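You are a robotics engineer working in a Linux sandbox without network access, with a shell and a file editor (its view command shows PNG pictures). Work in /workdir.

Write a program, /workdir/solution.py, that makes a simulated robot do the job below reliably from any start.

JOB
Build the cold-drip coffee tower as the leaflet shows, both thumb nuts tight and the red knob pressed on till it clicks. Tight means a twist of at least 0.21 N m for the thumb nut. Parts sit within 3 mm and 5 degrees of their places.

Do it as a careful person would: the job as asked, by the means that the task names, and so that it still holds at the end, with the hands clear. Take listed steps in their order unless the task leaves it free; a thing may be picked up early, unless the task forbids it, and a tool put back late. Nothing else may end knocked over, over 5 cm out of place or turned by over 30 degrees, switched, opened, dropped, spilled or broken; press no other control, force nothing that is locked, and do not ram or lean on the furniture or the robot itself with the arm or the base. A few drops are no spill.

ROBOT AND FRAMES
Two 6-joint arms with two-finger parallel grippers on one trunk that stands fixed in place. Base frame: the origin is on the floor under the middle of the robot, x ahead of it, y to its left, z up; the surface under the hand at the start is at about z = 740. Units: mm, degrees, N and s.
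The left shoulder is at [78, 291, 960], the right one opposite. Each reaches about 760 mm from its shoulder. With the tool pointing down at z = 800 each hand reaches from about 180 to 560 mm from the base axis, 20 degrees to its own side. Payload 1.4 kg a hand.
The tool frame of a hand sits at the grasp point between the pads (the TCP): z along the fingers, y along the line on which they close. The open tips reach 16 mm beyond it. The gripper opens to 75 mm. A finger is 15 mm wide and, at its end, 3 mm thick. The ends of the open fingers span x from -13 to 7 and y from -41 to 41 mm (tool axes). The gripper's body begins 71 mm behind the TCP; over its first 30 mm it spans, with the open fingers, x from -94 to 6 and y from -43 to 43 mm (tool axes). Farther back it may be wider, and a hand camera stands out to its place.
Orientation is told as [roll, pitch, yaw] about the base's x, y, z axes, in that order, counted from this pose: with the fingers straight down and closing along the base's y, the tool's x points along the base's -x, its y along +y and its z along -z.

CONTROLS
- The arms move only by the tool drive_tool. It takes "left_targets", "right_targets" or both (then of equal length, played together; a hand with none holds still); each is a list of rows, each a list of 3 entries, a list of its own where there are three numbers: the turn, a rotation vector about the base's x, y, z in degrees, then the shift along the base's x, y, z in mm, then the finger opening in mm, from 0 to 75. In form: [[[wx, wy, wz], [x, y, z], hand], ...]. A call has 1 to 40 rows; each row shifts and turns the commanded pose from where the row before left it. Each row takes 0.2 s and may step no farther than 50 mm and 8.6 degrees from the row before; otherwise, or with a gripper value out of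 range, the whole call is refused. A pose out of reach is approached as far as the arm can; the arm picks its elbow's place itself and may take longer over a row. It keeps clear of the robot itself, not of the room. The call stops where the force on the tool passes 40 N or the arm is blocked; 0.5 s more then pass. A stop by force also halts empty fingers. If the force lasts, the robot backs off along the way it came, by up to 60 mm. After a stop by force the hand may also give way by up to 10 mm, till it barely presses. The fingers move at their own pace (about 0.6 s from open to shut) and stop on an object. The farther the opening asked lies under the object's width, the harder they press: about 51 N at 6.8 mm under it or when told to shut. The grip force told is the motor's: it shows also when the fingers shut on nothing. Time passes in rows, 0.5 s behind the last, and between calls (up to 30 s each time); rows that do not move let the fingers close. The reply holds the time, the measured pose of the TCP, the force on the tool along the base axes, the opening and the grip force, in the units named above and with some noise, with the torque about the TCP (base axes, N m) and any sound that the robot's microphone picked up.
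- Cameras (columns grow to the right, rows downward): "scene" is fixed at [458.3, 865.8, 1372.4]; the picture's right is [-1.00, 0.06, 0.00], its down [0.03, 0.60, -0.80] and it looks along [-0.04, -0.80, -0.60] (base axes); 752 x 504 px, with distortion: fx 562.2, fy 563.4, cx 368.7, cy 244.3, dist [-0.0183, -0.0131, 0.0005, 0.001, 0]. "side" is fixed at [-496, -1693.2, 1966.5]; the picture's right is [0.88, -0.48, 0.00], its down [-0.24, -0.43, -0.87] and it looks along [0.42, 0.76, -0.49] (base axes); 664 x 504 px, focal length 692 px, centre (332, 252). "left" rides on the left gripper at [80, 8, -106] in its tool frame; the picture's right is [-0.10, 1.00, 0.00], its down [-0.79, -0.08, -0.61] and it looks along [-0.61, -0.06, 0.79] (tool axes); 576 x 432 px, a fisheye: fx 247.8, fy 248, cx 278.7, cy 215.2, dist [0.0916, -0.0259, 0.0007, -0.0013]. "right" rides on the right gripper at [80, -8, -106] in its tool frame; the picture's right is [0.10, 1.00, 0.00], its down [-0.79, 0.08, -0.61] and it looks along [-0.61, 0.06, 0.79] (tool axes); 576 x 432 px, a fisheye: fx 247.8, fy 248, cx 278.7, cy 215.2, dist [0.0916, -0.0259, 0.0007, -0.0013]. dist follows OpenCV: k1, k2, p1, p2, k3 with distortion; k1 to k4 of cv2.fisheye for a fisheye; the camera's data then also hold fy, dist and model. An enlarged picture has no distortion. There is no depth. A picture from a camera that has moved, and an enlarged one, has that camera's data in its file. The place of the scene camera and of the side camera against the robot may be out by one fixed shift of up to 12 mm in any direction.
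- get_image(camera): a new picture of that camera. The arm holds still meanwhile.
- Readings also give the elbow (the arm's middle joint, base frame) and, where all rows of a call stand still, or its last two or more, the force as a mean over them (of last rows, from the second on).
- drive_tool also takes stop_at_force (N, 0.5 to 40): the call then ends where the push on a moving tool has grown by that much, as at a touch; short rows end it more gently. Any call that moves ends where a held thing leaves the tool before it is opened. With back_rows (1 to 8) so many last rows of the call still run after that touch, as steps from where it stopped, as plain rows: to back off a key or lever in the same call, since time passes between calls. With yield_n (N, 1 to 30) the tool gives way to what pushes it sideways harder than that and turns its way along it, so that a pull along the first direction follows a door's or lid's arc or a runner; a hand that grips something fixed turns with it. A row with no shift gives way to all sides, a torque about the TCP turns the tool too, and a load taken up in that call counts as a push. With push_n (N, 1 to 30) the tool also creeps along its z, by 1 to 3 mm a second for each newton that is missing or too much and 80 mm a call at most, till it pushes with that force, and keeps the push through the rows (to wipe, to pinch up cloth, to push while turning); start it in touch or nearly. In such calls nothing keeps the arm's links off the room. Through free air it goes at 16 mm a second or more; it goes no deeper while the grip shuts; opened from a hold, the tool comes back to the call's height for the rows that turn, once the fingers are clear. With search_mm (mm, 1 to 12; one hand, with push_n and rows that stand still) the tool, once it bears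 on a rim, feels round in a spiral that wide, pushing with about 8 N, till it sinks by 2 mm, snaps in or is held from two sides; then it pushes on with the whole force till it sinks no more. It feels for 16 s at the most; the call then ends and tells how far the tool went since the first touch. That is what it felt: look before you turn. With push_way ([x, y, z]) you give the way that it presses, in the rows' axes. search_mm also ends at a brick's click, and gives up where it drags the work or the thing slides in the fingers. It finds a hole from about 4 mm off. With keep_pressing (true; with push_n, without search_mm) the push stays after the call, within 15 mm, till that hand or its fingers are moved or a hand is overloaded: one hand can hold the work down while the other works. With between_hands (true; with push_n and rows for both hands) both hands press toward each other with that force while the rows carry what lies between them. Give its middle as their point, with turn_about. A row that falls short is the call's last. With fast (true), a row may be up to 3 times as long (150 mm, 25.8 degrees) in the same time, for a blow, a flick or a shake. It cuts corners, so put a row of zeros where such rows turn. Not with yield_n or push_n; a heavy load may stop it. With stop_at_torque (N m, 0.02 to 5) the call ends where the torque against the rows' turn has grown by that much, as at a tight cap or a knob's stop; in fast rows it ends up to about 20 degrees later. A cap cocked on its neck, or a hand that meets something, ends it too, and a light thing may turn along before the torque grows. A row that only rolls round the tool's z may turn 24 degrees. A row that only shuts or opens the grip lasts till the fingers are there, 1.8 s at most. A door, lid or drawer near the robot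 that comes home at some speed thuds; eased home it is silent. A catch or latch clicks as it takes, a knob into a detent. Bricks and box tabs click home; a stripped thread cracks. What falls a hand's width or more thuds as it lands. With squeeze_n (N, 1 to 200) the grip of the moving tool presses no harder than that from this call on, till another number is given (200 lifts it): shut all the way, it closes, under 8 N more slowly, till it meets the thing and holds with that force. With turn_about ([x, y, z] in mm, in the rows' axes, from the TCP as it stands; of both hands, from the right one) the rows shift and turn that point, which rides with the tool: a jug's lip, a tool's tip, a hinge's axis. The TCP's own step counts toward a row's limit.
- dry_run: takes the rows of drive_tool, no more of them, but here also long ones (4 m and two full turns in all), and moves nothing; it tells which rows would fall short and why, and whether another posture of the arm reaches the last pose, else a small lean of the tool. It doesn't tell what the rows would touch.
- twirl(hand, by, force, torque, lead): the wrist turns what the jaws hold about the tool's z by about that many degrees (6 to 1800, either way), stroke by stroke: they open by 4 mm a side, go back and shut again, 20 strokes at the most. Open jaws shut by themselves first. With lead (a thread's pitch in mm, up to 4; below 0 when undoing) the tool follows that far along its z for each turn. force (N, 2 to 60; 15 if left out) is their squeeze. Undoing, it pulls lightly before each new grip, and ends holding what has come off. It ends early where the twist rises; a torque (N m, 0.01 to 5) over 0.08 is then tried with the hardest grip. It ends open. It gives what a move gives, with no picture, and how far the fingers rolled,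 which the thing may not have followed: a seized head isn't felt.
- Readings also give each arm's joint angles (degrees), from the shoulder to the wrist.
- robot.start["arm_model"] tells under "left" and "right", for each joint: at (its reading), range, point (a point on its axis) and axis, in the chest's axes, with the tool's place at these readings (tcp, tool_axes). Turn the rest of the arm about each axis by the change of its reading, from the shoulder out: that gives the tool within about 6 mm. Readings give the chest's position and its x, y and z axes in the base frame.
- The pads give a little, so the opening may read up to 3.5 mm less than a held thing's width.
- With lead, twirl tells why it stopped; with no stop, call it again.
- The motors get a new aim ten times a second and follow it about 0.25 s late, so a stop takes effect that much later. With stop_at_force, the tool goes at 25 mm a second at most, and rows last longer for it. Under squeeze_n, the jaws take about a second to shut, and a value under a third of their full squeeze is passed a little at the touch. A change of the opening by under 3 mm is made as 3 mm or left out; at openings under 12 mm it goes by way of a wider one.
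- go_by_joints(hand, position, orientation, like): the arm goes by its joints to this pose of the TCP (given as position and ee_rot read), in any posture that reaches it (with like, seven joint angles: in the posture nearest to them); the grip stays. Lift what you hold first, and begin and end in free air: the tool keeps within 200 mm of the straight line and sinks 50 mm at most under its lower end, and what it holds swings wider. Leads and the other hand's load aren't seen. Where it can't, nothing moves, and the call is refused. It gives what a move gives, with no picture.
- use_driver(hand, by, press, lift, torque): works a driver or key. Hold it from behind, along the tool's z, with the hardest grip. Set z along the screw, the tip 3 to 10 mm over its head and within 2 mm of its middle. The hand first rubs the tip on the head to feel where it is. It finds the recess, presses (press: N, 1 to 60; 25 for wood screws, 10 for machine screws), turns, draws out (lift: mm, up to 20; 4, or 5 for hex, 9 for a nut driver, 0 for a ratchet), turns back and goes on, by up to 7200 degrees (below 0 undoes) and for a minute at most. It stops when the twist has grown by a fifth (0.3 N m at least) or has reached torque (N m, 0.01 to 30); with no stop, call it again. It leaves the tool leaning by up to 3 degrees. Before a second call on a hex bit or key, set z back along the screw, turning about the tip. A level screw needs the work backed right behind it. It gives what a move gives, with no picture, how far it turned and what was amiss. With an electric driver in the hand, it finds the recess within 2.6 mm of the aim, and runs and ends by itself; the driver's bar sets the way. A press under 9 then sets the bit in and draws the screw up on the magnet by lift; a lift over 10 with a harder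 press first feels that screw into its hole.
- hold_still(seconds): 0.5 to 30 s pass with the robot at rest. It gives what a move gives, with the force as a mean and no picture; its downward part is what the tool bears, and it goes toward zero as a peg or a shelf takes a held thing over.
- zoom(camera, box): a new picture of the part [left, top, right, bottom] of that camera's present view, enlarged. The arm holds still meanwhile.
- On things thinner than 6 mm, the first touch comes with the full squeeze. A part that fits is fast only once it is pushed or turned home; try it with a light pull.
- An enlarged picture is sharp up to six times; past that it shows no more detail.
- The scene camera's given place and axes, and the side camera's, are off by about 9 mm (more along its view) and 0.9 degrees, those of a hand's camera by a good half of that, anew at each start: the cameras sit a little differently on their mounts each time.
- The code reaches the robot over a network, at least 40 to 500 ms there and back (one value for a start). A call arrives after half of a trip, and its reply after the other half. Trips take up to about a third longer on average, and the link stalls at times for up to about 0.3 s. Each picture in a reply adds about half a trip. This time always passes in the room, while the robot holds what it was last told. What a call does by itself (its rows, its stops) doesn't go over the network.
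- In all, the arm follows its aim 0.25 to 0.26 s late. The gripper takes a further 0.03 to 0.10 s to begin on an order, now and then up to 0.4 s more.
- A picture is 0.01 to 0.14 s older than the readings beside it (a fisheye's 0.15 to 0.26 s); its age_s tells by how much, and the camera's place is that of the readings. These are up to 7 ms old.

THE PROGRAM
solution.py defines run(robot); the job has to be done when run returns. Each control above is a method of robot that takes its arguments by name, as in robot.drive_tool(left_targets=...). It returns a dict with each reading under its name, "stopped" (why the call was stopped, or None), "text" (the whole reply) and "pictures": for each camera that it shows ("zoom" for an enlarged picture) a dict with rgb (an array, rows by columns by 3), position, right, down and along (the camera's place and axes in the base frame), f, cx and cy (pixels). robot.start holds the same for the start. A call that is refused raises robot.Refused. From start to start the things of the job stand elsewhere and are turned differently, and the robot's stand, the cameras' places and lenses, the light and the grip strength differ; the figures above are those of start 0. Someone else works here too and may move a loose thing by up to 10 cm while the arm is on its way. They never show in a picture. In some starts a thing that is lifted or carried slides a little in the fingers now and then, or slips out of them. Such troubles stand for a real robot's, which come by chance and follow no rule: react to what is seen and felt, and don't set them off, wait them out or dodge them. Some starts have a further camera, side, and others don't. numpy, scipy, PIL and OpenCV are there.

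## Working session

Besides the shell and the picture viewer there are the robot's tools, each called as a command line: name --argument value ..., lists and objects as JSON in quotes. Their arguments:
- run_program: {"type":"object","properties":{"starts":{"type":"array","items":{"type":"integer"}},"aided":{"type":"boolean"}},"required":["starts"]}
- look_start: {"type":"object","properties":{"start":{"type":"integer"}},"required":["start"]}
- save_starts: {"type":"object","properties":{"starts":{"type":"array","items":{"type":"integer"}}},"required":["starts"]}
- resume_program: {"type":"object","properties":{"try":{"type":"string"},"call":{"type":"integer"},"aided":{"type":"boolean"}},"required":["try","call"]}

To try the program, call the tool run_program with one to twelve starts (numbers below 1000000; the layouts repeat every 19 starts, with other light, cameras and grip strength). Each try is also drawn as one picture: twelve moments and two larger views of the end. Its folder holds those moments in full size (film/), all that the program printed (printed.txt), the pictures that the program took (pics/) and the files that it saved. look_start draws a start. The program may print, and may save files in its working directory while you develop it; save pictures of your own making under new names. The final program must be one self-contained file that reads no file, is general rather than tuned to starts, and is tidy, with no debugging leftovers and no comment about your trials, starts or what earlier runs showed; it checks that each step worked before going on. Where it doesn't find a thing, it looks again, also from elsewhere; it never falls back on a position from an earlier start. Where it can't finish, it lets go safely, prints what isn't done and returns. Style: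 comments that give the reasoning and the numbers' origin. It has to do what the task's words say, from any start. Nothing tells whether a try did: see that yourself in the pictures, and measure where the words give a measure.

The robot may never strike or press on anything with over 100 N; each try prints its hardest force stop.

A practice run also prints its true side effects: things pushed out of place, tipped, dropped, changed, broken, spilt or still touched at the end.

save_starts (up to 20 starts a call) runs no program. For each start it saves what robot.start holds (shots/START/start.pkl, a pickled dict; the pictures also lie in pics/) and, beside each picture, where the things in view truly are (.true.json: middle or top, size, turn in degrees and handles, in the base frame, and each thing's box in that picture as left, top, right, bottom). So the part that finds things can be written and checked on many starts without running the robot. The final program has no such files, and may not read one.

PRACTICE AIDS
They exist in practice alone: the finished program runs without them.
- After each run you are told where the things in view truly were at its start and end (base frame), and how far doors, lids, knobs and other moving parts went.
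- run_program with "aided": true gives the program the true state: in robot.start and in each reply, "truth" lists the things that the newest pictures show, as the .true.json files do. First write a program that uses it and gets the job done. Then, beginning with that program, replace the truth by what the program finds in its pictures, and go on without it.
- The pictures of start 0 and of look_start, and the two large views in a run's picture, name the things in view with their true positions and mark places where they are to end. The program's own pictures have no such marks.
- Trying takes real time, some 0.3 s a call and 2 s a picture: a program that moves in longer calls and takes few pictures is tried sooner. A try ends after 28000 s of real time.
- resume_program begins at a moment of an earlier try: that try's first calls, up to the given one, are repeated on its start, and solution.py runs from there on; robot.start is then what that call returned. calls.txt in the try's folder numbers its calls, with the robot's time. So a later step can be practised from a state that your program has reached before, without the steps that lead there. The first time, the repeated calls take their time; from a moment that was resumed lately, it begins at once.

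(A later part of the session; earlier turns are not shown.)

```bash
cd /workdir; ls; ls dev dev/src; cmp solution.py dev/sol_v1.py && echo same; wc -l solution.py dev/src/*
```

```text
__pycache__
dev
pics
runs
shots
solution.py
start0
dev:
__pycache__
build.py
c0.py
cal0.pkl
d1.py
d2.py
dim8.py
dims.py
dims2.py
dims3.py
dims4.py
dims5.py
dims6.py
dims7.py
ed.py
endpics.py
ex.py
f1.py
ft.py
g1.py
hooks.py
k0.py
lay0.pkl
lay1.pkl
lay10.pkl
lay11.pkl
lay12.pkl
lay13.pkl
lay14.pkl
lay15.pkl
lay16.pkl
lay17.pkl
lay18.pkl
lay2.pkl
lay3.pkl
lay4.pkl
lay5.pkl
lay6.pkl
lay7.pkl
lay8.pkl
lay9.pkl
lg.sh
lib.py
log.txt
m1.py
m2.py
m3.py
m4.py
mock.py
mon.sh
mont.py
mt.py
mv.py
o1.py
o2.py
o3.py
p1.py
p2.py
p3.py
p4.py
p5.py
pk.py
pv.py
q1.py
q10.py
q11.py
q12.py
q13.py
q14.py
q15.py
q16.py
q17.py
q18.py
q19.py
q2.py
q3.py
q4.py
q5.py
q6.py
q7.py
q8.py
q9.py
rp.py
rs.py
sol_drop.py
sol_drop2.py
sol_run.py
sol_steps.py
sol_v1.py
src
src_ctx10
src_ctx11
src_ctx6
src_ctx8
src_ctx9
src_v1
sv.py
t1.py
tr.py
v0.py
vc.py

dev/src:
00_head.py
10_geometry.py
20_shapes.py
30_chain.py
40_vision.py
45_search.py
50_arm.py
60_room.py
65_survey.py
70_plan.py
72_looking.py
75_hands.py
80_tower.py
same
  2753 solution.py
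    19 dev/src/00_head.py
   186 dev/src/10_geometry.py
   200 dev/src/20_shapes.py
   199 dev/src/30_chain.py
   180 dev/src/40_vision.py
   165 dev/src/45_search.py
   163 dev/src/50_arm.py
   281 dev/src/60_room.py
   165 dev/src/65_survey.py
   289 dev/src/70_plan.py
   217 dev/src/72_looking.py
   258 dev/src/75_hands.py
   503 dev/src/80_tower.py
  5578 total
```

```bash
cd /workdir; diff -ru dev/src_v1 dev/src
```

```text
diff -ru dev/src_v1/20_shapes.py dev/src/20_shapes.py
--- dev/src_v1/20_shapes.py	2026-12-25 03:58:16.695037201 +0000
+++ dev/src/20_shapes.py	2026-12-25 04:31:12.974915986 +0000
@@ -7,12 +7,17 @@
 class Shape:
     """What a part looks like (circles, lines), what it hides (solids) and the room it takes."""
 
-    def __init__(self, tubes=(), circles=(), lines=(), slab=None, rounding=0, feet=0, glass=(), leans=(0, 90, 180)):
+    def __init__(self, tubes=(), circles=(), underside=(), lines=(), slab=None, rounding=0, feet=0, glass=(),
+                 leans=(0, 90, 180)):
         self.tubes = [Tube(*tube) for tube in tubes]
         self.circles, self.lines, self.solids = list(circles), list(lines), list(self.tubes)
-        self.slab, self.rounding = slab, rounding
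+        self.underside = list(underside)            # circles that show only from below, and so tell up from down
+        self.slab, self.rounding, self.lying = slab, rounding, self
         self.walls = self.tubes + [Tube(*tube) for tube in glass]
-        self.leans = (0,) if slab else leans        # how it can come to rest, free or against something
+        self.leans = (0,) if slab else leans        # the angles at which it can come to rest on level ground
+        # With one side on another thing it rests at a slant: these leans and spins sample all such ways.
+        self.slants = ([(8, 0), (18, 0), (12, 90), (25, 90)] if slab else
+                       [(lean, 0) for lean in range(15, min(max(leans) + 30, 180), 15) if lean not in leans])
         self.waist = max(self.walls, key=lambda wall: wall.radius * (wall.z1 - wall.z0), default=None)
         balls = [wall.balls() for wall in self.walls]
         if slab:
@@ -26,14 +31,20 @@
         self.radius = max(np.hypot(self.balls[:, 0], self.balls[:, 1]) + self.balls[:, 3], default=0)
         self.extent = np.hypot(self.radius, self.height / 2) + 2
 
-    def resting(self, lean):
+    def resting(self, lean, spin=0):
         """The pose in which the part rests with its waist over the origin and its axis leaning toward x."""
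         if lean == 0:
             return np.eye(4)
-        R = rot((0, lean, 0))
+        R = rot((0, lean, 0)) @ rot((0, 0, spin))
+        if self.slab:
+            return pose((0, 0, -min(self.corners @ R[2])), R)
         lowest = min(R[2] @ (wall.radius, 0, z) for wall in self.walls for z in (wall.z0, wall.z1))
         return pose((-R[0, 2] * self.waist.middle, 0, -lowest), R)
 
+    def shown(self, T):
+        """The shape that the part shows at this pose."""
+        return self.lying if 45 < lean_of(T) < 135 else self
+
     def slab_lines(self, eye):
         """A sharp slab shows all its level edges; a rounded one only its outline."""
         for i in range(8 if self.slab else 0):
@@ -46,7 +57,7 @@
     def edges(self, eye, step):
         """Points about step mm apart on the edges that the eye sees, and their directions."""
         points, ways = [], []
-        for radius, z, *x in self.circles:
+        for radius, z, *x in self.circles + self.underside * bool(eye[2] < 0):
             count = int(max(10, 2 * np.pi * radius / step))
             points.append(ring(radius, z, *x, count=count))
             ways.append(np.cross((0, 0, 1), ring(1, 0, count=count)))
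@@ -69,7 +80,8 @@
 def cap(spigot, bore):
     """A 56 mm flange on a 7 mm spigot, with 1 mm chamfers: shower disc, collar and lid."""
     return Shape(tubes=[(bore, 28, 7, 16), (bore + 1, 27, 16, 17), (bore, spigot, 0, 7)],
-                 circles=[(28, 7), (28, 16), (27, 17), (bore + 1, 17), (bore, 16), (spigot, 0.7)])
+                 circles=[(28, 7), (28, 16), (27, 17), (bore + 1, 17), (bore, 16), (spigot, 0.7)],
+                 underside=[(bore, 0), (spigot, 7)])
 
 
 def vessel(neck, shoulder, height, band, leans, circles=()):
@@ -106,14 +118,18 @@
     "disc": cap(24.4, 3),
     "collar": cap(19.2, 15),
     "lid": cap(24.4, 4.6),
-    "nut": Shape(tubes=[(4.5, 14, 4, 14), (4.5, 8.6, 0, 4)], circles=[(14, 14), (14, 4), (4.5, 14), (8.6, 0)]),
+    "nut": Shape(tubes=[(4.5, 14, 4, 14), (4.5, 8.6, 0, 4)], circles=[(14, 14), (14, 4), (4.5, 14), (8.6, 0)],
+                 underside=[(4.5, 0), (8.6, 4)]),
     "valve": Shape(tubes=[(0, 3.8, 0, 97)], circles=[(2.8, 98)], leans=(0, 90)),
-    "knob": Shape(tubes=[(0, 12, 0, 13), (0, 11, 13, 14)], circles=[(12, 0), (12, 13), (11, 14)]),
+    "knob": Shape(tubes=[(0, 12, 0, 13), (0, 11, 13, 14)], circles=[(12, 0), (12, 13), (11, 14)],
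+                  underside=[(4.5, 0)]),
     "rack": Shape(slab=(250, 64, 10), circles=[(11, 35, RACK_SLOTS["valve"])],      # a socket and four pegs
                   tubes=[(5, 11, 10, 35, x) if name == "valve" else (0, 3.5, 10, 30, x)
                          for name, x in RACK_SLOTS.items()]),
     "leaflet": Shape(lines=[((0, y, 2), (LEAFLET_TOP[0], y, LEAFLET_TOP[1])) for y in (-210, 210)]),
 }
+# Lit from above, the glass of a lying carafe shows as a grey body that hides its far side.
+SHAPES["carafe"].lying = Shape(tubes=[(25, 28, 1, 74)], circles=[(28, 1), (28, 39), (28, 57.5), (28, 74), (25.5, 74)])
 
 # The leaflet's order, with each part's place on the base: x along the rods' line and the height of its
 # foot. Its gates are the things that it has to pass, with the height at which the foot meets each.
diff -ru dev/src_v1/30_chain.py dev/src/30_chain.py
--- dev/src_v1/30_chain.py	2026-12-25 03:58:16.695099711 +0000
+++ dev/src/30_chain.py	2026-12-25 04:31:12.978457508 +0000
@@ -144,15 +144,23 @@
         return self.parent.root() if isinstance(self.parent, Body) else self.parent or self
 
     def fallen(self):
-        return self.parent is None and lean_of(self.pose()) > 45
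+        return self.parent is None and not self.shape.slab and lean_of(self.pose()) > 45
+
+    def posture(self):
+        """Of the leans at which the thing can rest on level ground, the one nearest to its own."""
+        lean = lean_of(self.pose())
+        return min(self.shape.leans[1:], key=lambda each: abs(each - lean)) if self.fallen() else 0
 
     def footing(self):
-        """The level frame on which the thing rests. Its x runs along a lying thing."""
+        """The ground on which the thing would have this posture; it slopes if the thing leans on another.
+
+        Its x runs along a lying thing.
+        """
         T = self.pose()
         if not self.fallen():
             return T
-        R = rot((0, 0, np.degrees(np.arctan2(T[1, 2], T[0, 2]))))
-        return pose(T[:3, 3] - R @ self.shape.resting(lean_of(T))[:3, 3], R)
+        R = rot((0, 0, np.degrees(np.arctan2(T[1, 2], T[0, 2])))) @ rot((0, lean_of(T) - self.posture(), 0))
+        return pose(T[:3, 3] - R @ self.shape.resting(self.posture())[:3, 3], R)
 
     def balls(self, T=None):
         return carry_balls(self.pose() if T is None else T, self.shape.balls)
diff -ru dev/src_v1/45_search.py dev/src/45_search.py
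--- dev/src_v1/45_search.py	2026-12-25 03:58:16.695264432 +0000
+++ dev/src/45_search.py	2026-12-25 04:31:12.976443567 +0000
@@ -21,6 +21,7 @@
     "knob": ([(12, 12)], [(7, 12)], (-0.35, 0.55, -0.25), (0.3, 0.25, 0.12)),
     "valve": ([], [(1, 40), (1, 80)], (-0.15, -0.17, -0.22), (0.35, 0.1, 0.12)),
 }
+LYING_CARAFE = ([], [(10, 20)], (0.1, -0.22, -0.27), (0.25, 0.07, 0.08))
 WHITE = ((0.25, -0.16, -0.2), (0.3, 0.08, 0.1))
 
 
diff -ru dev/src_v1/60_room.py dev/src/60_room.py
--- dev/src_v1/60_room.py	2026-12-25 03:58:16.694859561 +0000
+++ dev/src/60_room.py	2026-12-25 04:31:12.979170409 +0000
@@ -202,7 +202,7 @@
         """Which points something hides from the owner's camera. Solids are swollen, as their places are unsure."""
         solids = [(body.shape, body.pose(), 0.8) for body in self.things() if body is not but
                   and balls_hide(np.r_[body.middle(), body.shape.extent][None], points, eye).any()]
-        solids.append((self.fixtures[0], np.eye(4), -10))
+        solids.append((self.fixtures[0], np.eye(4), -22))      # the platform, without its margin
         hidden = np.zeros(len(points), bool)
         for arm in self.arms:
             T, foreign = arm.pose(), arm is not owner
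@@ -226,7 +226,7 @@
         step = np.clip(5 * nearest / view.lens.focal[0], 1, 4)      # points about 5 pixels apart
         edges = []
         for part in (body, *riders):
-            points, ways = part.shape.edges(carry(inverse(part.pose()), eye), step)
+            points, ways = part.shape.shown(part.pose()).edges(carry(inverse(part.pose()), eye), step)
             rest = inverse(body.pose()) @ part.pose()
             keep = view.lens.shows(carry(T @ rest, points))
             if keep.any() and part is not owner.fingers:
diff -ru dev/src_v1/70_plan.py dev/src/70_plan.py
--- dev/src_v1/70_plan.py	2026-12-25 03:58:16.695551552 +0000
+++ dev/src/70_plan.py	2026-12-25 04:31:12.990468127 +0000
@@ -3,7 +3,7 @@
 # ---------------------------------------------------------------------------
 
 class Grip(collections.namedtuple("Grip", "tilt tip pad width offset turn", defaults=((0, 0), None))):
-    """A way to hold a standing part between level jaws.
+    """A way to hold a standing part between level jaws. The hand leans along with a part that leans.
 
     The fingertips are tip mm over its foot and the pad point (tool axes) is on its axis, or
     offset from it along and across the heading. A turn ties the heading to the part's own.
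@@ -11,9 +11,9 @@
 
     def tool(self, part, heading):
         R = attitude(heading, self.tilt)
-        place = part[:3, 3] + rot((0, 0, heading)) @ (*self.offset, 0) - R @ self.pad
-        place[2] = part[2, 3] + self.tip - min(R[2] @ (6, 0, 16), R[2] @ (-5, 0, 16))
-        return pose(place, R)
+        place = rot((0, 0, heading)) @ (*self.offset, 0) - R @ self.pad
+        place[2] = self.tip - min(R[2] @ (6, 0, 16), R[2] @ (-5, 0, 16))
+        return part @ upright(0, 0, -yaw_of(part), 0) @ pose(place, R)
 
     def lifted(self, T, height):
         """The tool pose T, so much higher. A hand that leans back rises along its fingers, away from the robot."""
@@ -73,9 +73,9 @@
 
 def fallen_grips(body):
     """Grips across the waist of a part that lies or stands on its head, with the fingertips 7 mm past its middle."""
-    waist, lean = body.shape.waist, lean_of(body.pose())
+    waist, lean = body.shape.waist, body.posture()
     middle = carry(body.shape.resting(lean), (0, 0, waist.middle))[2]
-    return grips((*ANY_TILT, 32), max(middle - 7, 1), TIPS, 2 * waist.radius, (0, 0), None if lean > 160 else 0)
+    return grips((*ANY_TILT, 32), max(middle - 7, 1), TIPS, 2 * waist.radius, (0, 0), None if lean == 180 else 0)
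 
 
 Plan = collections.namedtuple("Plan", "score arm grip take give")       # take and give are headings
@@ -119,8 +119,9 @@
 
 def lift_of(body, grip):
     """How far over its grip the hand waits, and lifts the part: the fingertips clear its top by 25 mm."""
-    top = 2 * (body.middle() - body.footing()[:3, 3])[2] if body.fallen() else body.shape.height
-    return max(top - grip.tip, 10) + 25
+    if body.fallen():       # the fingertips go some 7 mm past its middle
+        return (body.middle() - body.footing()[:3, 3])[2] + 32
+    return max(body.shape.height - grip.tip, 10) + 25
 
 
 class Planner:
@@ -172,7 +173,8 @@
     """A low place over free ground for both hands to meet: the giver's tool pose, the taker's grip and its hold."""
     cell, body, taker = giver.cell, giver.held, giver.cell.other(giver)
     holds, options = second_holds(giver.grip, body.relative(), body), []
-    draws = cell.chance.uniform((380, -150, 850, -110, 10, -110), (540, 150, 1020, 0, 110, 110), (500, 6))
+    # Only about one in 200 of these places, headings, tilts and rolls suits both arms.
+    draws = cell.chance.uniform((340, -250, 850, -120, 0, -120), (570, 250, 1080, 15, 115, 120), (3000, 6))
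     for x, y, z, heading, tilt, roll in draws:
         T = pose((x, y, z), attitude(giver.sign * heading, tilt) @ rot((0, 0, roll)))
         leeway = giver.leeway(giver.solve(T))
@@ -181,7 +183,7 @@
                 least = min(leeway, taker.leeway(taker.chain.angles(T @ body.relative() @ hold)[0]))
                 if least > 12:
                     options.append((score - 60 / least - z / 60, T, grip, hold))
-    for _, T, grip, hold in sorted(options, key=lambda option: -option[0])[:300]:
+    for _, T, grip, hold in sorted(options, key=lambda option: -option[0]):
         taking = T @ body.relative() @ hold
         rooms = [Room(arm, [body], alone=True) for arm in (giver, taker)]
         rooms[0].balls = np.vstack([rooms[0].balls, taker.chain.balls(taker.chain.angles(taking)[0])])
diff -ru dev/src_v1/72_looking.py dev/src/72_looking.py
--- dev/src_v1/72_looking.py	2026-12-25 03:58:16.696023472 +0000
+++ dev/src/72_looking.py	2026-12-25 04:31:12.984297783 +0000
@@ -23,11 +23,12 @@
             raise Trouble(f"the {arm.side} arm finds no way")
 
 
-def watch(arm, points, busy=(), first=None, distances=(210, 280, 360), dips=(12, 28, 45)):
+def watch(arm, points, busy=(), first=None, distances=(210, 280, 360), dips=(12, 28, 45), blocked=1):
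     """Take the arm to where its camera has a clear view of the points. Returns whether it got there.
 
     The other hand will pass through the busy poses. A camera tells little along its line of sight,
-    so if a first one looks from a given place, this one should look across that line.
+    so if a first one looks from a given place, this one should look across that line. At most the
+    share blocked of the points may be hidden.
     """
     cell, target = arm.cell, points.mean(axis=0)
     worker, room = cell.other(arm), Room(arm)
@@ -44,7 +45,7 @@
             along = 1 if first is None else unit((target - first)[:2]) @ unit((target - eye)[:2])
             score = 5 * np.sqrt(1.001 - along ** 2) - np.linalg.norm(target - eye) / 70 - abs(angles[4]) / 60
             hidden = cell.hidden(points, eye, arm, fingers=False).mean()
-            options.append((score - 10 * hidden + 0.7 * (T is here), T))
+            options += [(score - 10 * hidden + 0.7 * (T is here), T)] * bool(hidden <= blocked)
     options = (T for _, T in sorted(options, key=lambda option: -option[0]) if room.clearance(T) > 14)
     options = list(itertools.islice(options, 4))
     return any(T is here or cell.travel(arm, T, margin) for margin in (18, 9) for T in options)
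@@ -54,7 +55,7 @@
     """An enlarged view of the points by the nearer hand, or else by the other; None if neither gets one."""
     for arm in sorted(cell.arms, key=lambda arm: -arm.sign * points[:, 1].mean()):
         park(cell.other(arm))
-        if watch(arm, points, **ranges):
+        if watch(arm, points, blocked=0.6, **ranges):
             return cell.closeup(arm, points)
     return None
 
@@ -100,25 +101,26 @@
             cv2.circle(view.field, view.lens.pixels(point).astype(int), radius, (0, 0), -1)
 
 
-def sightings(cell, body, view, centre, reach, pitch):
+def sightings(cell, body, view, centre, reach, pitch, slanted=False):
     """For each way in which the body can rest, its two likeliest poses near the centre: as score and pose, best first.
 
     The score is the agreement of its edges with the picture's, times the likeness of its colour.
     """
-    shape, (_, rings, colour, spread) = body.shape, SIGNS[body.kind]
+    shape = body.shape
     back, wood, places = inverse(view.camera.pose()), wood_tint(view), grounds(cell, body, view, centre, reach, pitch)
     if wood is None or len(places) == 0:
         return []
     origins, tints = carry(back, places).astype(np.float32)[:, None], tint(view.image()) - wood
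     blur = 0.7 * pitch * view.lens.focal[0] / np.linalg.norm(carry(back, centre))
-    marks = np.vstack([ring(*each, count=8) for each in rings])
 
     def drawn(T, points):
         return view.lens.pixels(origins + (carry(T, points) @ back[:3, :3].T).astype(np.float32))
 
     def rate(T):
         seen = back @ shifted(T, (*centre[:2], TABLE))
-        points, ways = shape.edges(inverse(seen)[:3, 3], 3 + shape.extent / 10)
+        _, rings, colour, spread = SIGNS[body.kind] if shape.shown(T) is shape else LYING_CARAFE
+        marks = np.vstack([ring(*each, count=8) for each in rings])
+        points, ways = shape.shown(T).edges(inverse(seen)[:3, 3], 3 + shape.extent / 10)
         scores = np.maximum(view.agreement(drawn(T, points), view.draw(seen, points, ways)[1], blur), 0).mean(axis=1)
         # Light falls differently on a fallen part, so its colour may stray farther than the signs allow.
         scores *= likeness(sample(tints, drawn(T, marks)).mean(axis=1), colour, 1.5 * np.array(spread))
@@ -128,10 +130,10 @@
         return scores
 
     found = []
-    for lean in shape.leans:
-        span = 180 if shape.slab or body.kind in ("long", "short") else 360
+    for lean, spin in shape.slants if slanted else [(lean, 0) for lean in shape.leans]:
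+        span = 180 if (shape.slab or body.kind in ("long", "short")) and not slanted else 360
         yaws = np.arange(0, span, min(100 * pitch / shape.extent, 15)) if lean % 180 or shape.slab else (0,)
-        poses = [upright(0, 0, yaw, 0) @ shape.resting(lean) for yaw in yaws]
+        poses = [upright(0, 0, yaw, 0) @ shape.resting(lean, spin) for yaw in yaws]
         scores = np.array([rate(T) for T in poses])
         for _ in range(2):
             turn, place = np.unravel_index(scores.argmax(), scores.shape)
@@ -141,33 +143,41 @@
     return sorted(found, key=lambda each: -each[0])
 
 
+def slanting(body):
+    return min(abs(lean - lean_of(body.pose())) for lean in body.shape.leans) > 0.5
+
+
 def suppose(body, T, shift):
-    """Put the body at a sighting. One that has fallen may lie against something."""
+    """Put the body at a sighting, with doubts that reach half way to the next lean that was tried."""
     body.put(None, T, np.zeros(6))
-    body.doubt(shift, *((2 * shift, 1.5, 4) if body.fallen() else (shift, 0.3, 0.3)))
+    body.doubt(shift, *((2 * shift, 3, 6) if slanting(body) else
+                        (2 * shift, 1.5, 4) if body.fallen() else (shift, 0.3, 0.3)))
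 
 
 def examine(cell, body, T):
     """Look at a sighting from close by and from two sides, and put the body there if it fits both views."""
     suppose(body, T, 3)
     centre, points, views, poses, eye = body.middle(), body.bounds(25), [], [], None
+    others = [other for other in cell.things() if other is not body and other.kind != "leaflet"]
+    propped = body.name in STEPS and any(other.distance(centre[:2]) < body.shape.extent for other in others)
     for _ in range(2):
         view = look(cell, points, first=eye, distances=(230, 280, 340), dips=(32, 45))
         if view:
             eye = view.camera.pose()[:3, 3]
-            poses += [T for score, T in sightings(cell, body, view, centre, 30, 1.5) if score > 0.12]
+            found = sightings(cell, body, view, centre, 30, 1.5)
+            found += sightings(cell, body, view, centre, 30, 2.5, slanted=True)[:5] if propped else []
+            poses += [T for score, T in found if score > 0.12]
             views.append(view)
     checkpoint(cell, 'examine', (body, views, centre))  # dev
-    twins = [other for other in cell.things() if other.kind == body.kind and other is not body]
-    poses = [T for T in poses if all(gap(twin.pose(), T)[0] > 16 for twin in twins)]
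+    poses = [T for T in poses if all(gap(other.pose(), T)[0] > 16 for other in others if other.kind == body.kind)]
 
     def rating(T):
-        """Of two poses that both fit, the one that explains more edges is the true one."""
+        """Of two poses that both fit, the one that explains more edges is the true one. A slant is freer to fit."""
         suppose(body, T, 2.5)
         fits = [cell.compare(view, body) for view in views]
         log('examine', body.name, T[:3, 3], round(lean_of(T)), [fit and (round(fit.quality, 2), fit.count, round(fit.share, 1), round(fit.surprise, 1)) for fit in fits])
         if all(fit and fit.share > 0.4 and fit.surprise < 4 for fit in fits):
-            return sum(fit.count * (fit.quality - 0.6) for fit in fits)
+            return sum(fit.count * (fit.quality - 0.6 - 0.06 * slanting(body)) for fit in fits)
         return 0
 
     reads = {arm: arm.read for arm in cell.arms}
diff -ru dev/src_v1/75_hands.py dev/src/75_hands.py
--- dev/src_v1/75_hands.py	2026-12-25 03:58:16.695700982 +0000
+++ dev/src/75_hands.py	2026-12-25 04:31:12.988545826 +0000
@@ -28,7 +28,7 @@
         raise Trouble(f"the {body.kind} has been moved")
     arm.settle(off(np.linalg.norm(way)), within=3)
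     arm.trust()
-    if arm.go(off(8), stop_at_force=GUARD)["stopped"] or not confirm(arm, body, 1):
+    if arm.go(off(8), stop_at_force=GUARD)["stopped"] or not confirm(arm, body, 1) or gap(arm.pose(), off(8))[0] > 20:
         give_up(f"the fingers did not get round the {body.kind}")
     arm.settle(off(8))
     for _ in range(3):
@@ -49,9 +49,9 @@
     body.doubt_grip(1, 1.5)
 
 
-def take(arm, body, grip, heading):
-    """Grip a part from above and lift it clear."""
-    T, lift = grip.tool(body.footing(), heading), lift_of(body, grip)
+def take(arm, body, grip, heading, footing=None):
+    """Grip a part from above and lift it clear. A grip that is meant for a fallen part goes by a footing."""
+    T, lift = grip.tool(body.pose() if footing is None else footing, heading), lift_of(body, grip)
     hold = inverse(body.pose()) @ T
     bring(arm, grip.lifted(T, lift), T)
     grasp(arm, body, grip, hold, (T - grip.lifted(T, lift))[:3, 3])
@@ -127,17 +127,24 @@
 
 
 def pick_up(cell, body):
-    """Take a fallen part as it lies, so that the other hand can then take it the right way up."""
-    options, footing = [], body.footing()
-    for arm, grip in itertools.product(cell.arms, fallen_grips(body)):
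-        room = Room(arm, [body], alone=True)
-        for heading in grip.headings(footing):
-            score, _ = stance(room, grip, footing, lift_of(body, grip), gaping(grip), [heading])
-            options += [(score, arm, grip, heading)] * bool(np.isfinite(score))
-    for _, arm, grip, heading in sorted(options, key=lambda option: -option[0]):
-        if second_holds(grip, inverse(grip.tool(footing, heading)) @ body.pose(), body):
-            log('pick up', body.name, arm.side, grip, heading)
-            return take(arm, body, grip, heading)
+    """Stand a fallen part up by a usual grip, or take it as it lies, so that the other hand can get such a grip.
+
+    Where something is in the way, it is tried nearer to its ends and from a little aside.
+    """
+    if relocate(cell, body):
+        return
+    T, waist = body.pose(), body.shape.waist
+    for roll, share in itertools.product((0, 18, -18), (0, 0.25, -0.25)):
+        options, footing = [], nudged(T, (0, 0, share * (waist.z1 - waist.z0), 0, 0, roll)) @ inverse(T) @ body.footing()
+        for arm, grip in itertools.product(cell.arms, fallen_grips(body)):
+            room = Room(arm, [body], alone=True)
+            for heading in grip.headings(footing):
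+                score, _ = stance(room, grip, footing, lift_of(body, grip), gaping(grip), [heading])
+                options += [(score, arm, grip, heading)] * bool(np.isfinite(score))
+        for _, arm, grip, heading in sorted(options, key=lambda option: -option[0])[:8]:
+            if second_holds(grip, inverse(grip.tool(footing, heading)) @ T, body):
+                log('pick up', body.name, arm.side, grip, heading, roll, share)
+                return take(arm, body, grip, heading, footing)
     make_room(cell, body)
 
 
@@ -158,7 +165,8 @@
     loose = [other for other in cell.things() if other.name in STEPS and other.kind != "valve"
              and other is not body and other not in cell.tower() and not other.fallen()]
     gaps = {other: other.distance(points).min() for other in loose}
-    if not any(relocate(cell, other) for other in sorted(loose, key=gaps.get) if gaps[other] < 70):
+    around = [upright(*body.middle()[:2], yaw) for yaw in (0, 60, 120)]     # keeps 100 mm round it free
+    if not any(relocate(cell, other, around) for other in sorted(loose, key=gaps.get) if gaps[other] < 70):
         raise Trouble(f"the {body.kind} is out of reach")
 
 
diff -ru dev/src_v1/80_tower.py dev/src/80_tower.py
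--- dev/src_v1/80_tower.py	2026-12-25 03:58:16.695853172 +0000
+++ dev/src/80_tower.py	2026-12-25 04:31:12.991317328 +0000
@@ -450,8 +450,10 @@
     for body in cell.bodies.values():
         if body.lost:
             seek(cell, body)
-        for _ in range(4):
+        for tries_left in range(6, -1, -1):
             if body.fallen() and (body.kind != "valve" or name == "valve"):
+                if not tries_left:
+                    raise Trouble(f"the {body.kind} cannot be stood up")
                 pick_up(cell, body)
                 free_hands(cell)
     if len(cell.tower()) == 1 and not at_site(cell):
```

```bash
cd /workdir; cat dev/src/00_head.py dev/src/20_shapes.py; cat dev/ex.py
```

```text
"""Build the cold-drip coffee tower in the order of its leaflet."""
import collections
import contextlib
import functools
import itertools

import cv2
import numpy as np
from scipy.sparse.csgraph import dijkstra
from scipy.spatial import ConvexHull
from scipy.spatial.distance import cdist

TABLE = 740.0       # height of the work top, from the task
OPEN = 75.0         # the gripper's widest opening


class Trouble(Exception):
    """A step did not work out."""


# ---------------------------------------------------------------------------
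# The things of the job. Sizes were measured in close-up pictures; each part's
# origin is the middle of its foot.
# ---------------------------------------------------------------------------

class Shape:
    """What a part looks like (circles, lines), what it hides (solids) and the room it takes."""

    def __init__(self, tubes=(), circles=(), underside=(), lines=(), slab=None, rounding=0, feet=0, glass=(),
                 leans=(0, 90, 180)):
        self.tubes = [Tube(*tube) for tube in tubes]
        self.circles, self.lines, self.solids = list(circles), list(lines), list(self.tubes)
        self.underside = list(underside)            # circles that show only from below, and so tell up from down
        self.slab, self.rounding, self.lying = slab, rounding, self
        self.walls = self.tubes + [Tube(*tube) for tube in glass]
        self.leans = (0,) if slab else leans        # the angles at which it can come to rest on level ground
        # With one side on another thing it rests at a slant: these leans and spins sample all such ways.
        self.slants = ([(8, 0), (18, 0), (12, 90), (25, 90)] if slab else
                       [(lean, 0) for lean in range(15, min(max(leans) + 30, 180), 15) if lean not in leans])
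        self.waist = max(self.walls, key=lambda wall: wall.radius * (wall.z1 - wall.z0), default=None)
        balls = [wall.balls() for wall in self.walls]
        if slab:
            x, y, z = np.divide(slab, (2, 2, 1)) - rounding
            self.corners = np.array(rectangle(-x, x, -y, y, feet + rounding, z))
            self.solids.append(Hull(self.corners))
            balls.append([(u, v, slab[2] - 2, 2) for u in np.linspace(2 - slab[0] / 2, slab[0] / 2 - 2, slab[0] // 10)
                          for v in np.linspace(2 - slab[1] / 2, slab[1] / 2 - 2, slab[1] // 10 + 1)])
        self.balls = np.vstack(balls) if balls else np.zeros((0, 4))
        self.height = max([wall.z1 for wall in self.walls] + [slab[2] if slab else 0])
        self.radius = max(np.hypot(self.balls[:, 0], self.balls[:, 1]) + self.balls[:, 3], default=0)
        self.extent = np.hypot(self.radius, self.height / 2) + 2

    def resting(self, lean, spin=0):
        """The pose in which the part rests with its waist over the origin and its axis leaning toward x."""
        if lean == 0:
            return np.eye(4)
        R = rot((0, lean, 0)) @ rot((0, 0, spin))
        if self.slab:
            return pose((0, 0, -min(self.corners @ R[2])), R)
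        lowest = min(R[2] @ (wall.radius, 0, z) for wall in self.walls for z in (wall.z0, wall.z1))
        return pose((-R[0, 2] * self.waist.middle, 0, -lowest), R)

    def shown(self, T):
        """The shape that the part shows at this pose."""
        return self.lying if 45 < lean_of(T) < 135 else self

    def slab_lines(self, eye):
        """A sharp slab shows all its level edges; a rounded one only its outline."""
        for i in range(8 if self.slab else 0):
            a, b = self.corners[i], self.corners[i // 4 * 4 + (i + 1) % 4]
            outward = unit(np.cross(b - a, eye - a))
            sides = (self.corners - a) @ outward
            if not self.rounding or min(sides.max(), -sides.min()) < 1e-6:
                yield np.array([a, b]) - np.sign(sides.sum()) * self.rounding * outward

    def edges(self, eye, step):
        """Points about step mm apart on the edges that the eye sees, and their directions."""
        points, ways = [], []
        for radius, z, *x in self.circles + self.underside * bool(eye[2] < 0):
            count = int(max(10, 2 * np.pi * radius / step))
            points.append(ring(radius, z, *x, count=count))
            ways.append(np.cross((0, 0, 1), ring(1, 0, count=count)))
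        for a, b in [*self.lines, *self.slab_lines(eye), *(line for tube in self.tubes for line in tube.outline(eye))]:
            way = np.subtract(b, a)
            count = int(max(2, np.linalg.norm(way) / step))
            points.append(a + np.outer((np.arange(count) + 0.5) / count, way))
            ways.append(np.tile(unit(way), (count, 1)))
        points, ways = np.vstack(points), np.vstack(ways)
        seen = ~self.hides(points, eye, -0.15)
        return points[seen], ways[seen]

    def hides(self, points, eye, swell):
        hidden = np.zeros(len(points), bool)
        for solid in self.solids:
            hidden |= solid.hides(points, eye, swell)
        return hidden


def cap(spigot, bore):
    """A 56 mm flange on a 7 mm spigot, with 1 mm chamfers: shower disc, collar and lid."""
    return Shape(tubes=[(bore, 28, 7, 16), (bore + 1, 27, 16, 17), (bore, spigot, 0, 7)],
                 circles=[(28, 7), (28, 16), (27, 17), (bore + 1, 17), (bore, 16), (spigot, 0.7)],
                 underside=[(bore, 0), (spigot, 7)])


def vessel(neck, shoulder, height, band, leans, circles=()):
    """Clear glass shows faintly and hides nothing; the cameras go mostly by its coloured band."""
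    radius, low, high = band
    return Shape(tubes=[(radius - 0.1, radius, low + 0.8, high - 0.8)],
                 circles=[(radius, low), (radius, high), *circles],
                 glass=[(neck - 3, neck, 0, shoulder), (25, 28, shoulder, height)], leans=leans)


def spacer(height):
    return Shape(tubes=[(4.5, 9, 0, height)], leans=(0, 90),
                 circles=[(radius, z) for radius in (9, 4.9) for z in (0.3, height - 0.3)])


SLAB, ROD, ROD_TOP = 18, 62, 224        # the base: its slab's top, rods from the middle, their top
LEAFLET_TOP = (170, 243)            # an A3 sheet leans back this far and stands this high
RACK_SLOTS = {"valve": 100, "short 1": 50, "short 2": 0, "long 1": -50, "long 2": -100}

# Polished rods mirror their surroundings at the very edge, so 8 mm ones look 7.6 mm thick.
SHAPES = {
    "base": Shape(slab=(170, 100, SLAB), rounding=2.5, feet=2,
                  tubes=[(29.6, 32.5, SLAB - 1, SLAB + 3.5)] + [(0, 3.8, SLAB, ROD_TOP - 1, x) for x in (-ROD, ROD)],
                  circles=[(radius, SLAB + z) for radius in (29.6, 32.5) for z in (0, 3.8)]
                  + [(2.8, ROD_TOP, x) for x in (-ROD, ROD)]),
    "shelf": Shape(slab=(160, 56, 12), circles=[(19.7, 12), (4.4, 12, -ROD), (4.4, 12, ROD)]),
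    "long": spacer(100),
    "short": spacer(70),
    "carafe": vessel(28, 5, 74, (28.1, 39, 57.5), (0, 55, 72, 90, 180), [(28, 74), (25.5, 74), (25.5, 3.5)]),
    "cup": vessel(19.2, 26, 66, (28.4, 54, 64), (0, 52, 70, 90, 180)),
    "reservoir": vessel(14.4, 24, 78, (28.4, 64, 76), (0, 58, 74, 90, 180)),
    "mesh": Shape(tubes=[(0, 24, 0, 3), (0, 3, 3, 18), (0, 6.5, 18, 27.5)],
                  circles=[(24, 0.2), (24, 3), (20, 3), (6.5, 18), (6, 28)], leans=(0, 125.5, 180)),
    "disc": cap(24.4, 3),
    "collar": cap(19.2, 15),
    "lid": cap(24.4, 4.6),
    "nut": Shape(tubes=[(4.5, 14, 4, 14), (4.5, 8.6, 0, 4)], circles=[(14, 14), (14, 4), (4.5, 14), (8.6, 0)],
                 underside=[(4.5, 0), (8.6, 4)]),
    "valve": Shape(tubes=[(0, 3.8, 0, 97)], circles=[(2.8, 98)], leans=(0, 90)),
    "knob": Shape(tubes=[(0, 12, 0, 13), (0, 11, 13, 14)], circles=[(12, 0), (12, 13), (11, 14)],
                  underside=[(4.5, 0)]),
    "rack": Shape(slab=(250, 64, 10), circles=[(11, 35, RACK_SLOTS["valve"])],      # a socket and four pegs
                  tubes=[(5, 11, 10, 35, x) if name == "valve" else (0, 3.5, 10, 30, x)
                         for name, x in RACK_SLOTS.items()]),
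    "leaflet": Shape(lines=[((0, y, 2), (LEAFLET_TOP[0], y, LEAFLET_TOP[1])) for y in (-210, 210)]),
}
# Lit from above, the glass of a lying carafe shows as a grey body that hides its far side.
SHAPES["carafe"].lying = Shape(tubes=[(25, 28, 1, 74)], circles=[(28, 1), (28, 39), (28, 57.5), (28, 74), (25.5, 74)])

# The leaflet's order, with each part's place on the base: x along the rods' line and the height of its
# foot. Its gates are the things that it has to pass, with the height at which the foot meets each.
Step = collections.namedtuple("Step", "x foot gates")
RODS = [("base", ROD_TOP)]
SHOULDERS = [("base", 212.5)]       # under their threads the rods get thicker, and a shelf's sharp holes catch there
STEPS = {
    "long 2": Step(ROD, SLAB, RODS),
    "long 1": Step(-ROD, SLAB, RODS),
    "carafe": Step(0, SLAB, [("base", 125), ("base", 22)]),       # at 125 the hand comes between the rods
    "shelf 1": Step(0, 118, RODS + SHOULDERS),
    "cup": Step(0, 104, [("shelf 1", 130)]),
    "mesh": Step(0, 133, [("cup", 170)]),
    "short 2": Step(ROD, 130, RODS),
    "short 1": Step(-ROD, 130, RODS),
    "disc": Step(0, 163, [("cup", 170)]),
    "shelf 2": Step(0, 200, RODS + SHOULDERS),
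    "collar": Step(0, 205, [("shelf 2", 212)]),
    "nut 1": Step(ROD, 212, RODS),
    "nut 2": Step(-ROD, 212, RODS),
    "reservoir": Step(0, 198, [("collar", 222)]),
    "valve": Step(0, 202, [("reservoir", 276), ("reservoir", 225)]),
    "lid": Step(0, 269, [("valve", 300), ("reservoir", 276)]),
    "knob": Step(0, 290.2, [("valve", 300)]),
}

# A finger's outline as its own camera sees it, in tool axes with y counted outward from the pad.
FINGER_OUTLINE = [(-48.5, 2.2, -32), (-36.9, 1.3, -20), (-17.5, 0, 1.4), (-4.8, 0, 15.4),
                  (5.5, 0, 15.4), (5.9, 2.7, 16), (6, 7.6, -11.6), (6.1, 12.6, -24)]


def fingers_shape(opening):
    outlines = [(np.array(FINGER_OUTLINE) + (0, opening / 2, 0)) * (1, side, 1) for side in (1, -1)]
    return Shape(lines=[line for outline in outlines for line in itertools.pairwise(outline)])


# The hand in tool axes, from the task's figures and from pictures by the other hand.
# A finger's rows give z, its back edge's x and its thickness; its front edge is at x = 6.
FINGER = [(16, -5, 3), (0, -19, 6), (-12, -31, 8), (-24, -43, 13), (-35, -57, 19), (-47, -92, 25), (-62, -95, 26)]
HOUSING = [Hull(rectangle(-95, 7, -46, 46, -57, -82)),
           Hull(np.vstack([ring(31, z, -44, 8) for z in (-80, -195)])),     # motors
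           Hull(rectangle(-95, -70, -17, 17, -80, -107))]
CAMERA_MOUNT = [Hull(rectangle(-15, 75, -14, 14, -110, -124)), Hull(rectangle(70, 104, -24, 24, -98, -132))]
FINGER_HULLS = {side: [Hull([corner for z, back, thick in rows
                             for corner in rectangle(back, 6, 0, side * thick, z)])
                       for rows in (FINGER[:3], FINGER[2:5], FINGER[4:])] for side in (1, -1)}


def hand_solids(opening, camera=True):
    """The hand's convex pieces, each with its shift along the tool's y."""
    return ([(hull, side * opening / 2) for side, hulls in FINGER_HULLS.items() for hull in hulls]
            + [(hull, 0) for hull in HOUSING + CAMERA_MOUNT * camera])


@functools.cache
def skin_of(hull, step):
    return np.pad(hull.skin(step), ((0, 0), (0, 1)))


def hand_balls(opening, step=14):
    """Points all over the hand, as balls without size."""
    return np.vstack([skin_of(hull, step) + (0, y, 0, 0) for hull, y in hand_solids(opening)])


def hand_gap(opening, balls):
    """The least gap between the hand and balls that are given in its tool axes."""
    return min((hull.distance(balls[:, :3] - (0, y, 0)) - balls[:, 3]).min(initial=60)
               for hull, y in hand_solids(opening))
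"""ex.py [-q] RUN:call ... : redo a saved examination offline, and show its views"""
from c0 import *
import time
def load(a):
    r,c=a.split(':'); d=glob.glob(f'/workdir/runs/*{r}')[-1]
    f=[x for x in sorted(glob.glob(d+'/cp/*.examine')) if int(x[-12:-8])<=int(c)][-1]
    return load_file(f)
def load_file(f):
    cell,tag,(body,views,centre,truth)=resume(None,f); return cell,body,views,centre,truth
def redo(cell,body,views,centre,quiet=True):
    it=iter(views); old=lib.look,lib.log,lib.checkpoint
    def look(*a,**k):
        v=next(it,None)
        if v: cell.recall(v.reads)
        return v
    lib.look=look; lib.checkpoint=lambda *a:None; lib.log=(lambda *a:None) if quiet else print
    try: return examine(cell,body,pose(centre-(0,0,body.shape.height/2)))
    finally: lib.look,lib.log,lib.checkpoint=old
if __name__=='__main__':
    G['verbose']=0; ims=[]
    for a in [a for a in sys.argv[1:] if a[0]!='-']:
        cell,body,views,centre,truth=load(a); t=time.time()
        print(a,body.name,centre,[(t['centre'],t['tilt']) for t in truth if NAMES.get(t['name'])==body.kind])
        if '-n' not in sys.argv:
            ok=redo(cell,body,views,centre,'-q' in sys.argv); print('  ->',ok,body.middle(),round(lean_of(body.pose())),round(time.time()-t,1))
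        for v in views:
            im=cv2.resize((255*(v.rgb/255.)**.7).astype(np.uint8)[::-1,::-1,::-1],(330,330),interpolation=cv2.INTER_AREA); cv2.putText(im,a[-8:],(3,14),0,.5,(0,255,255),1,cv2.LINE_AA); ims.append(im)
    C=4; ims+=[np.zeros_like(ims[0])]*(-len(ims)%C)
    cv2.imwrite('/workdir/pics/m.png',np.vstack([np.hstack(ims[i:i+C]) for i in range(0,len(ims),C)]))
```

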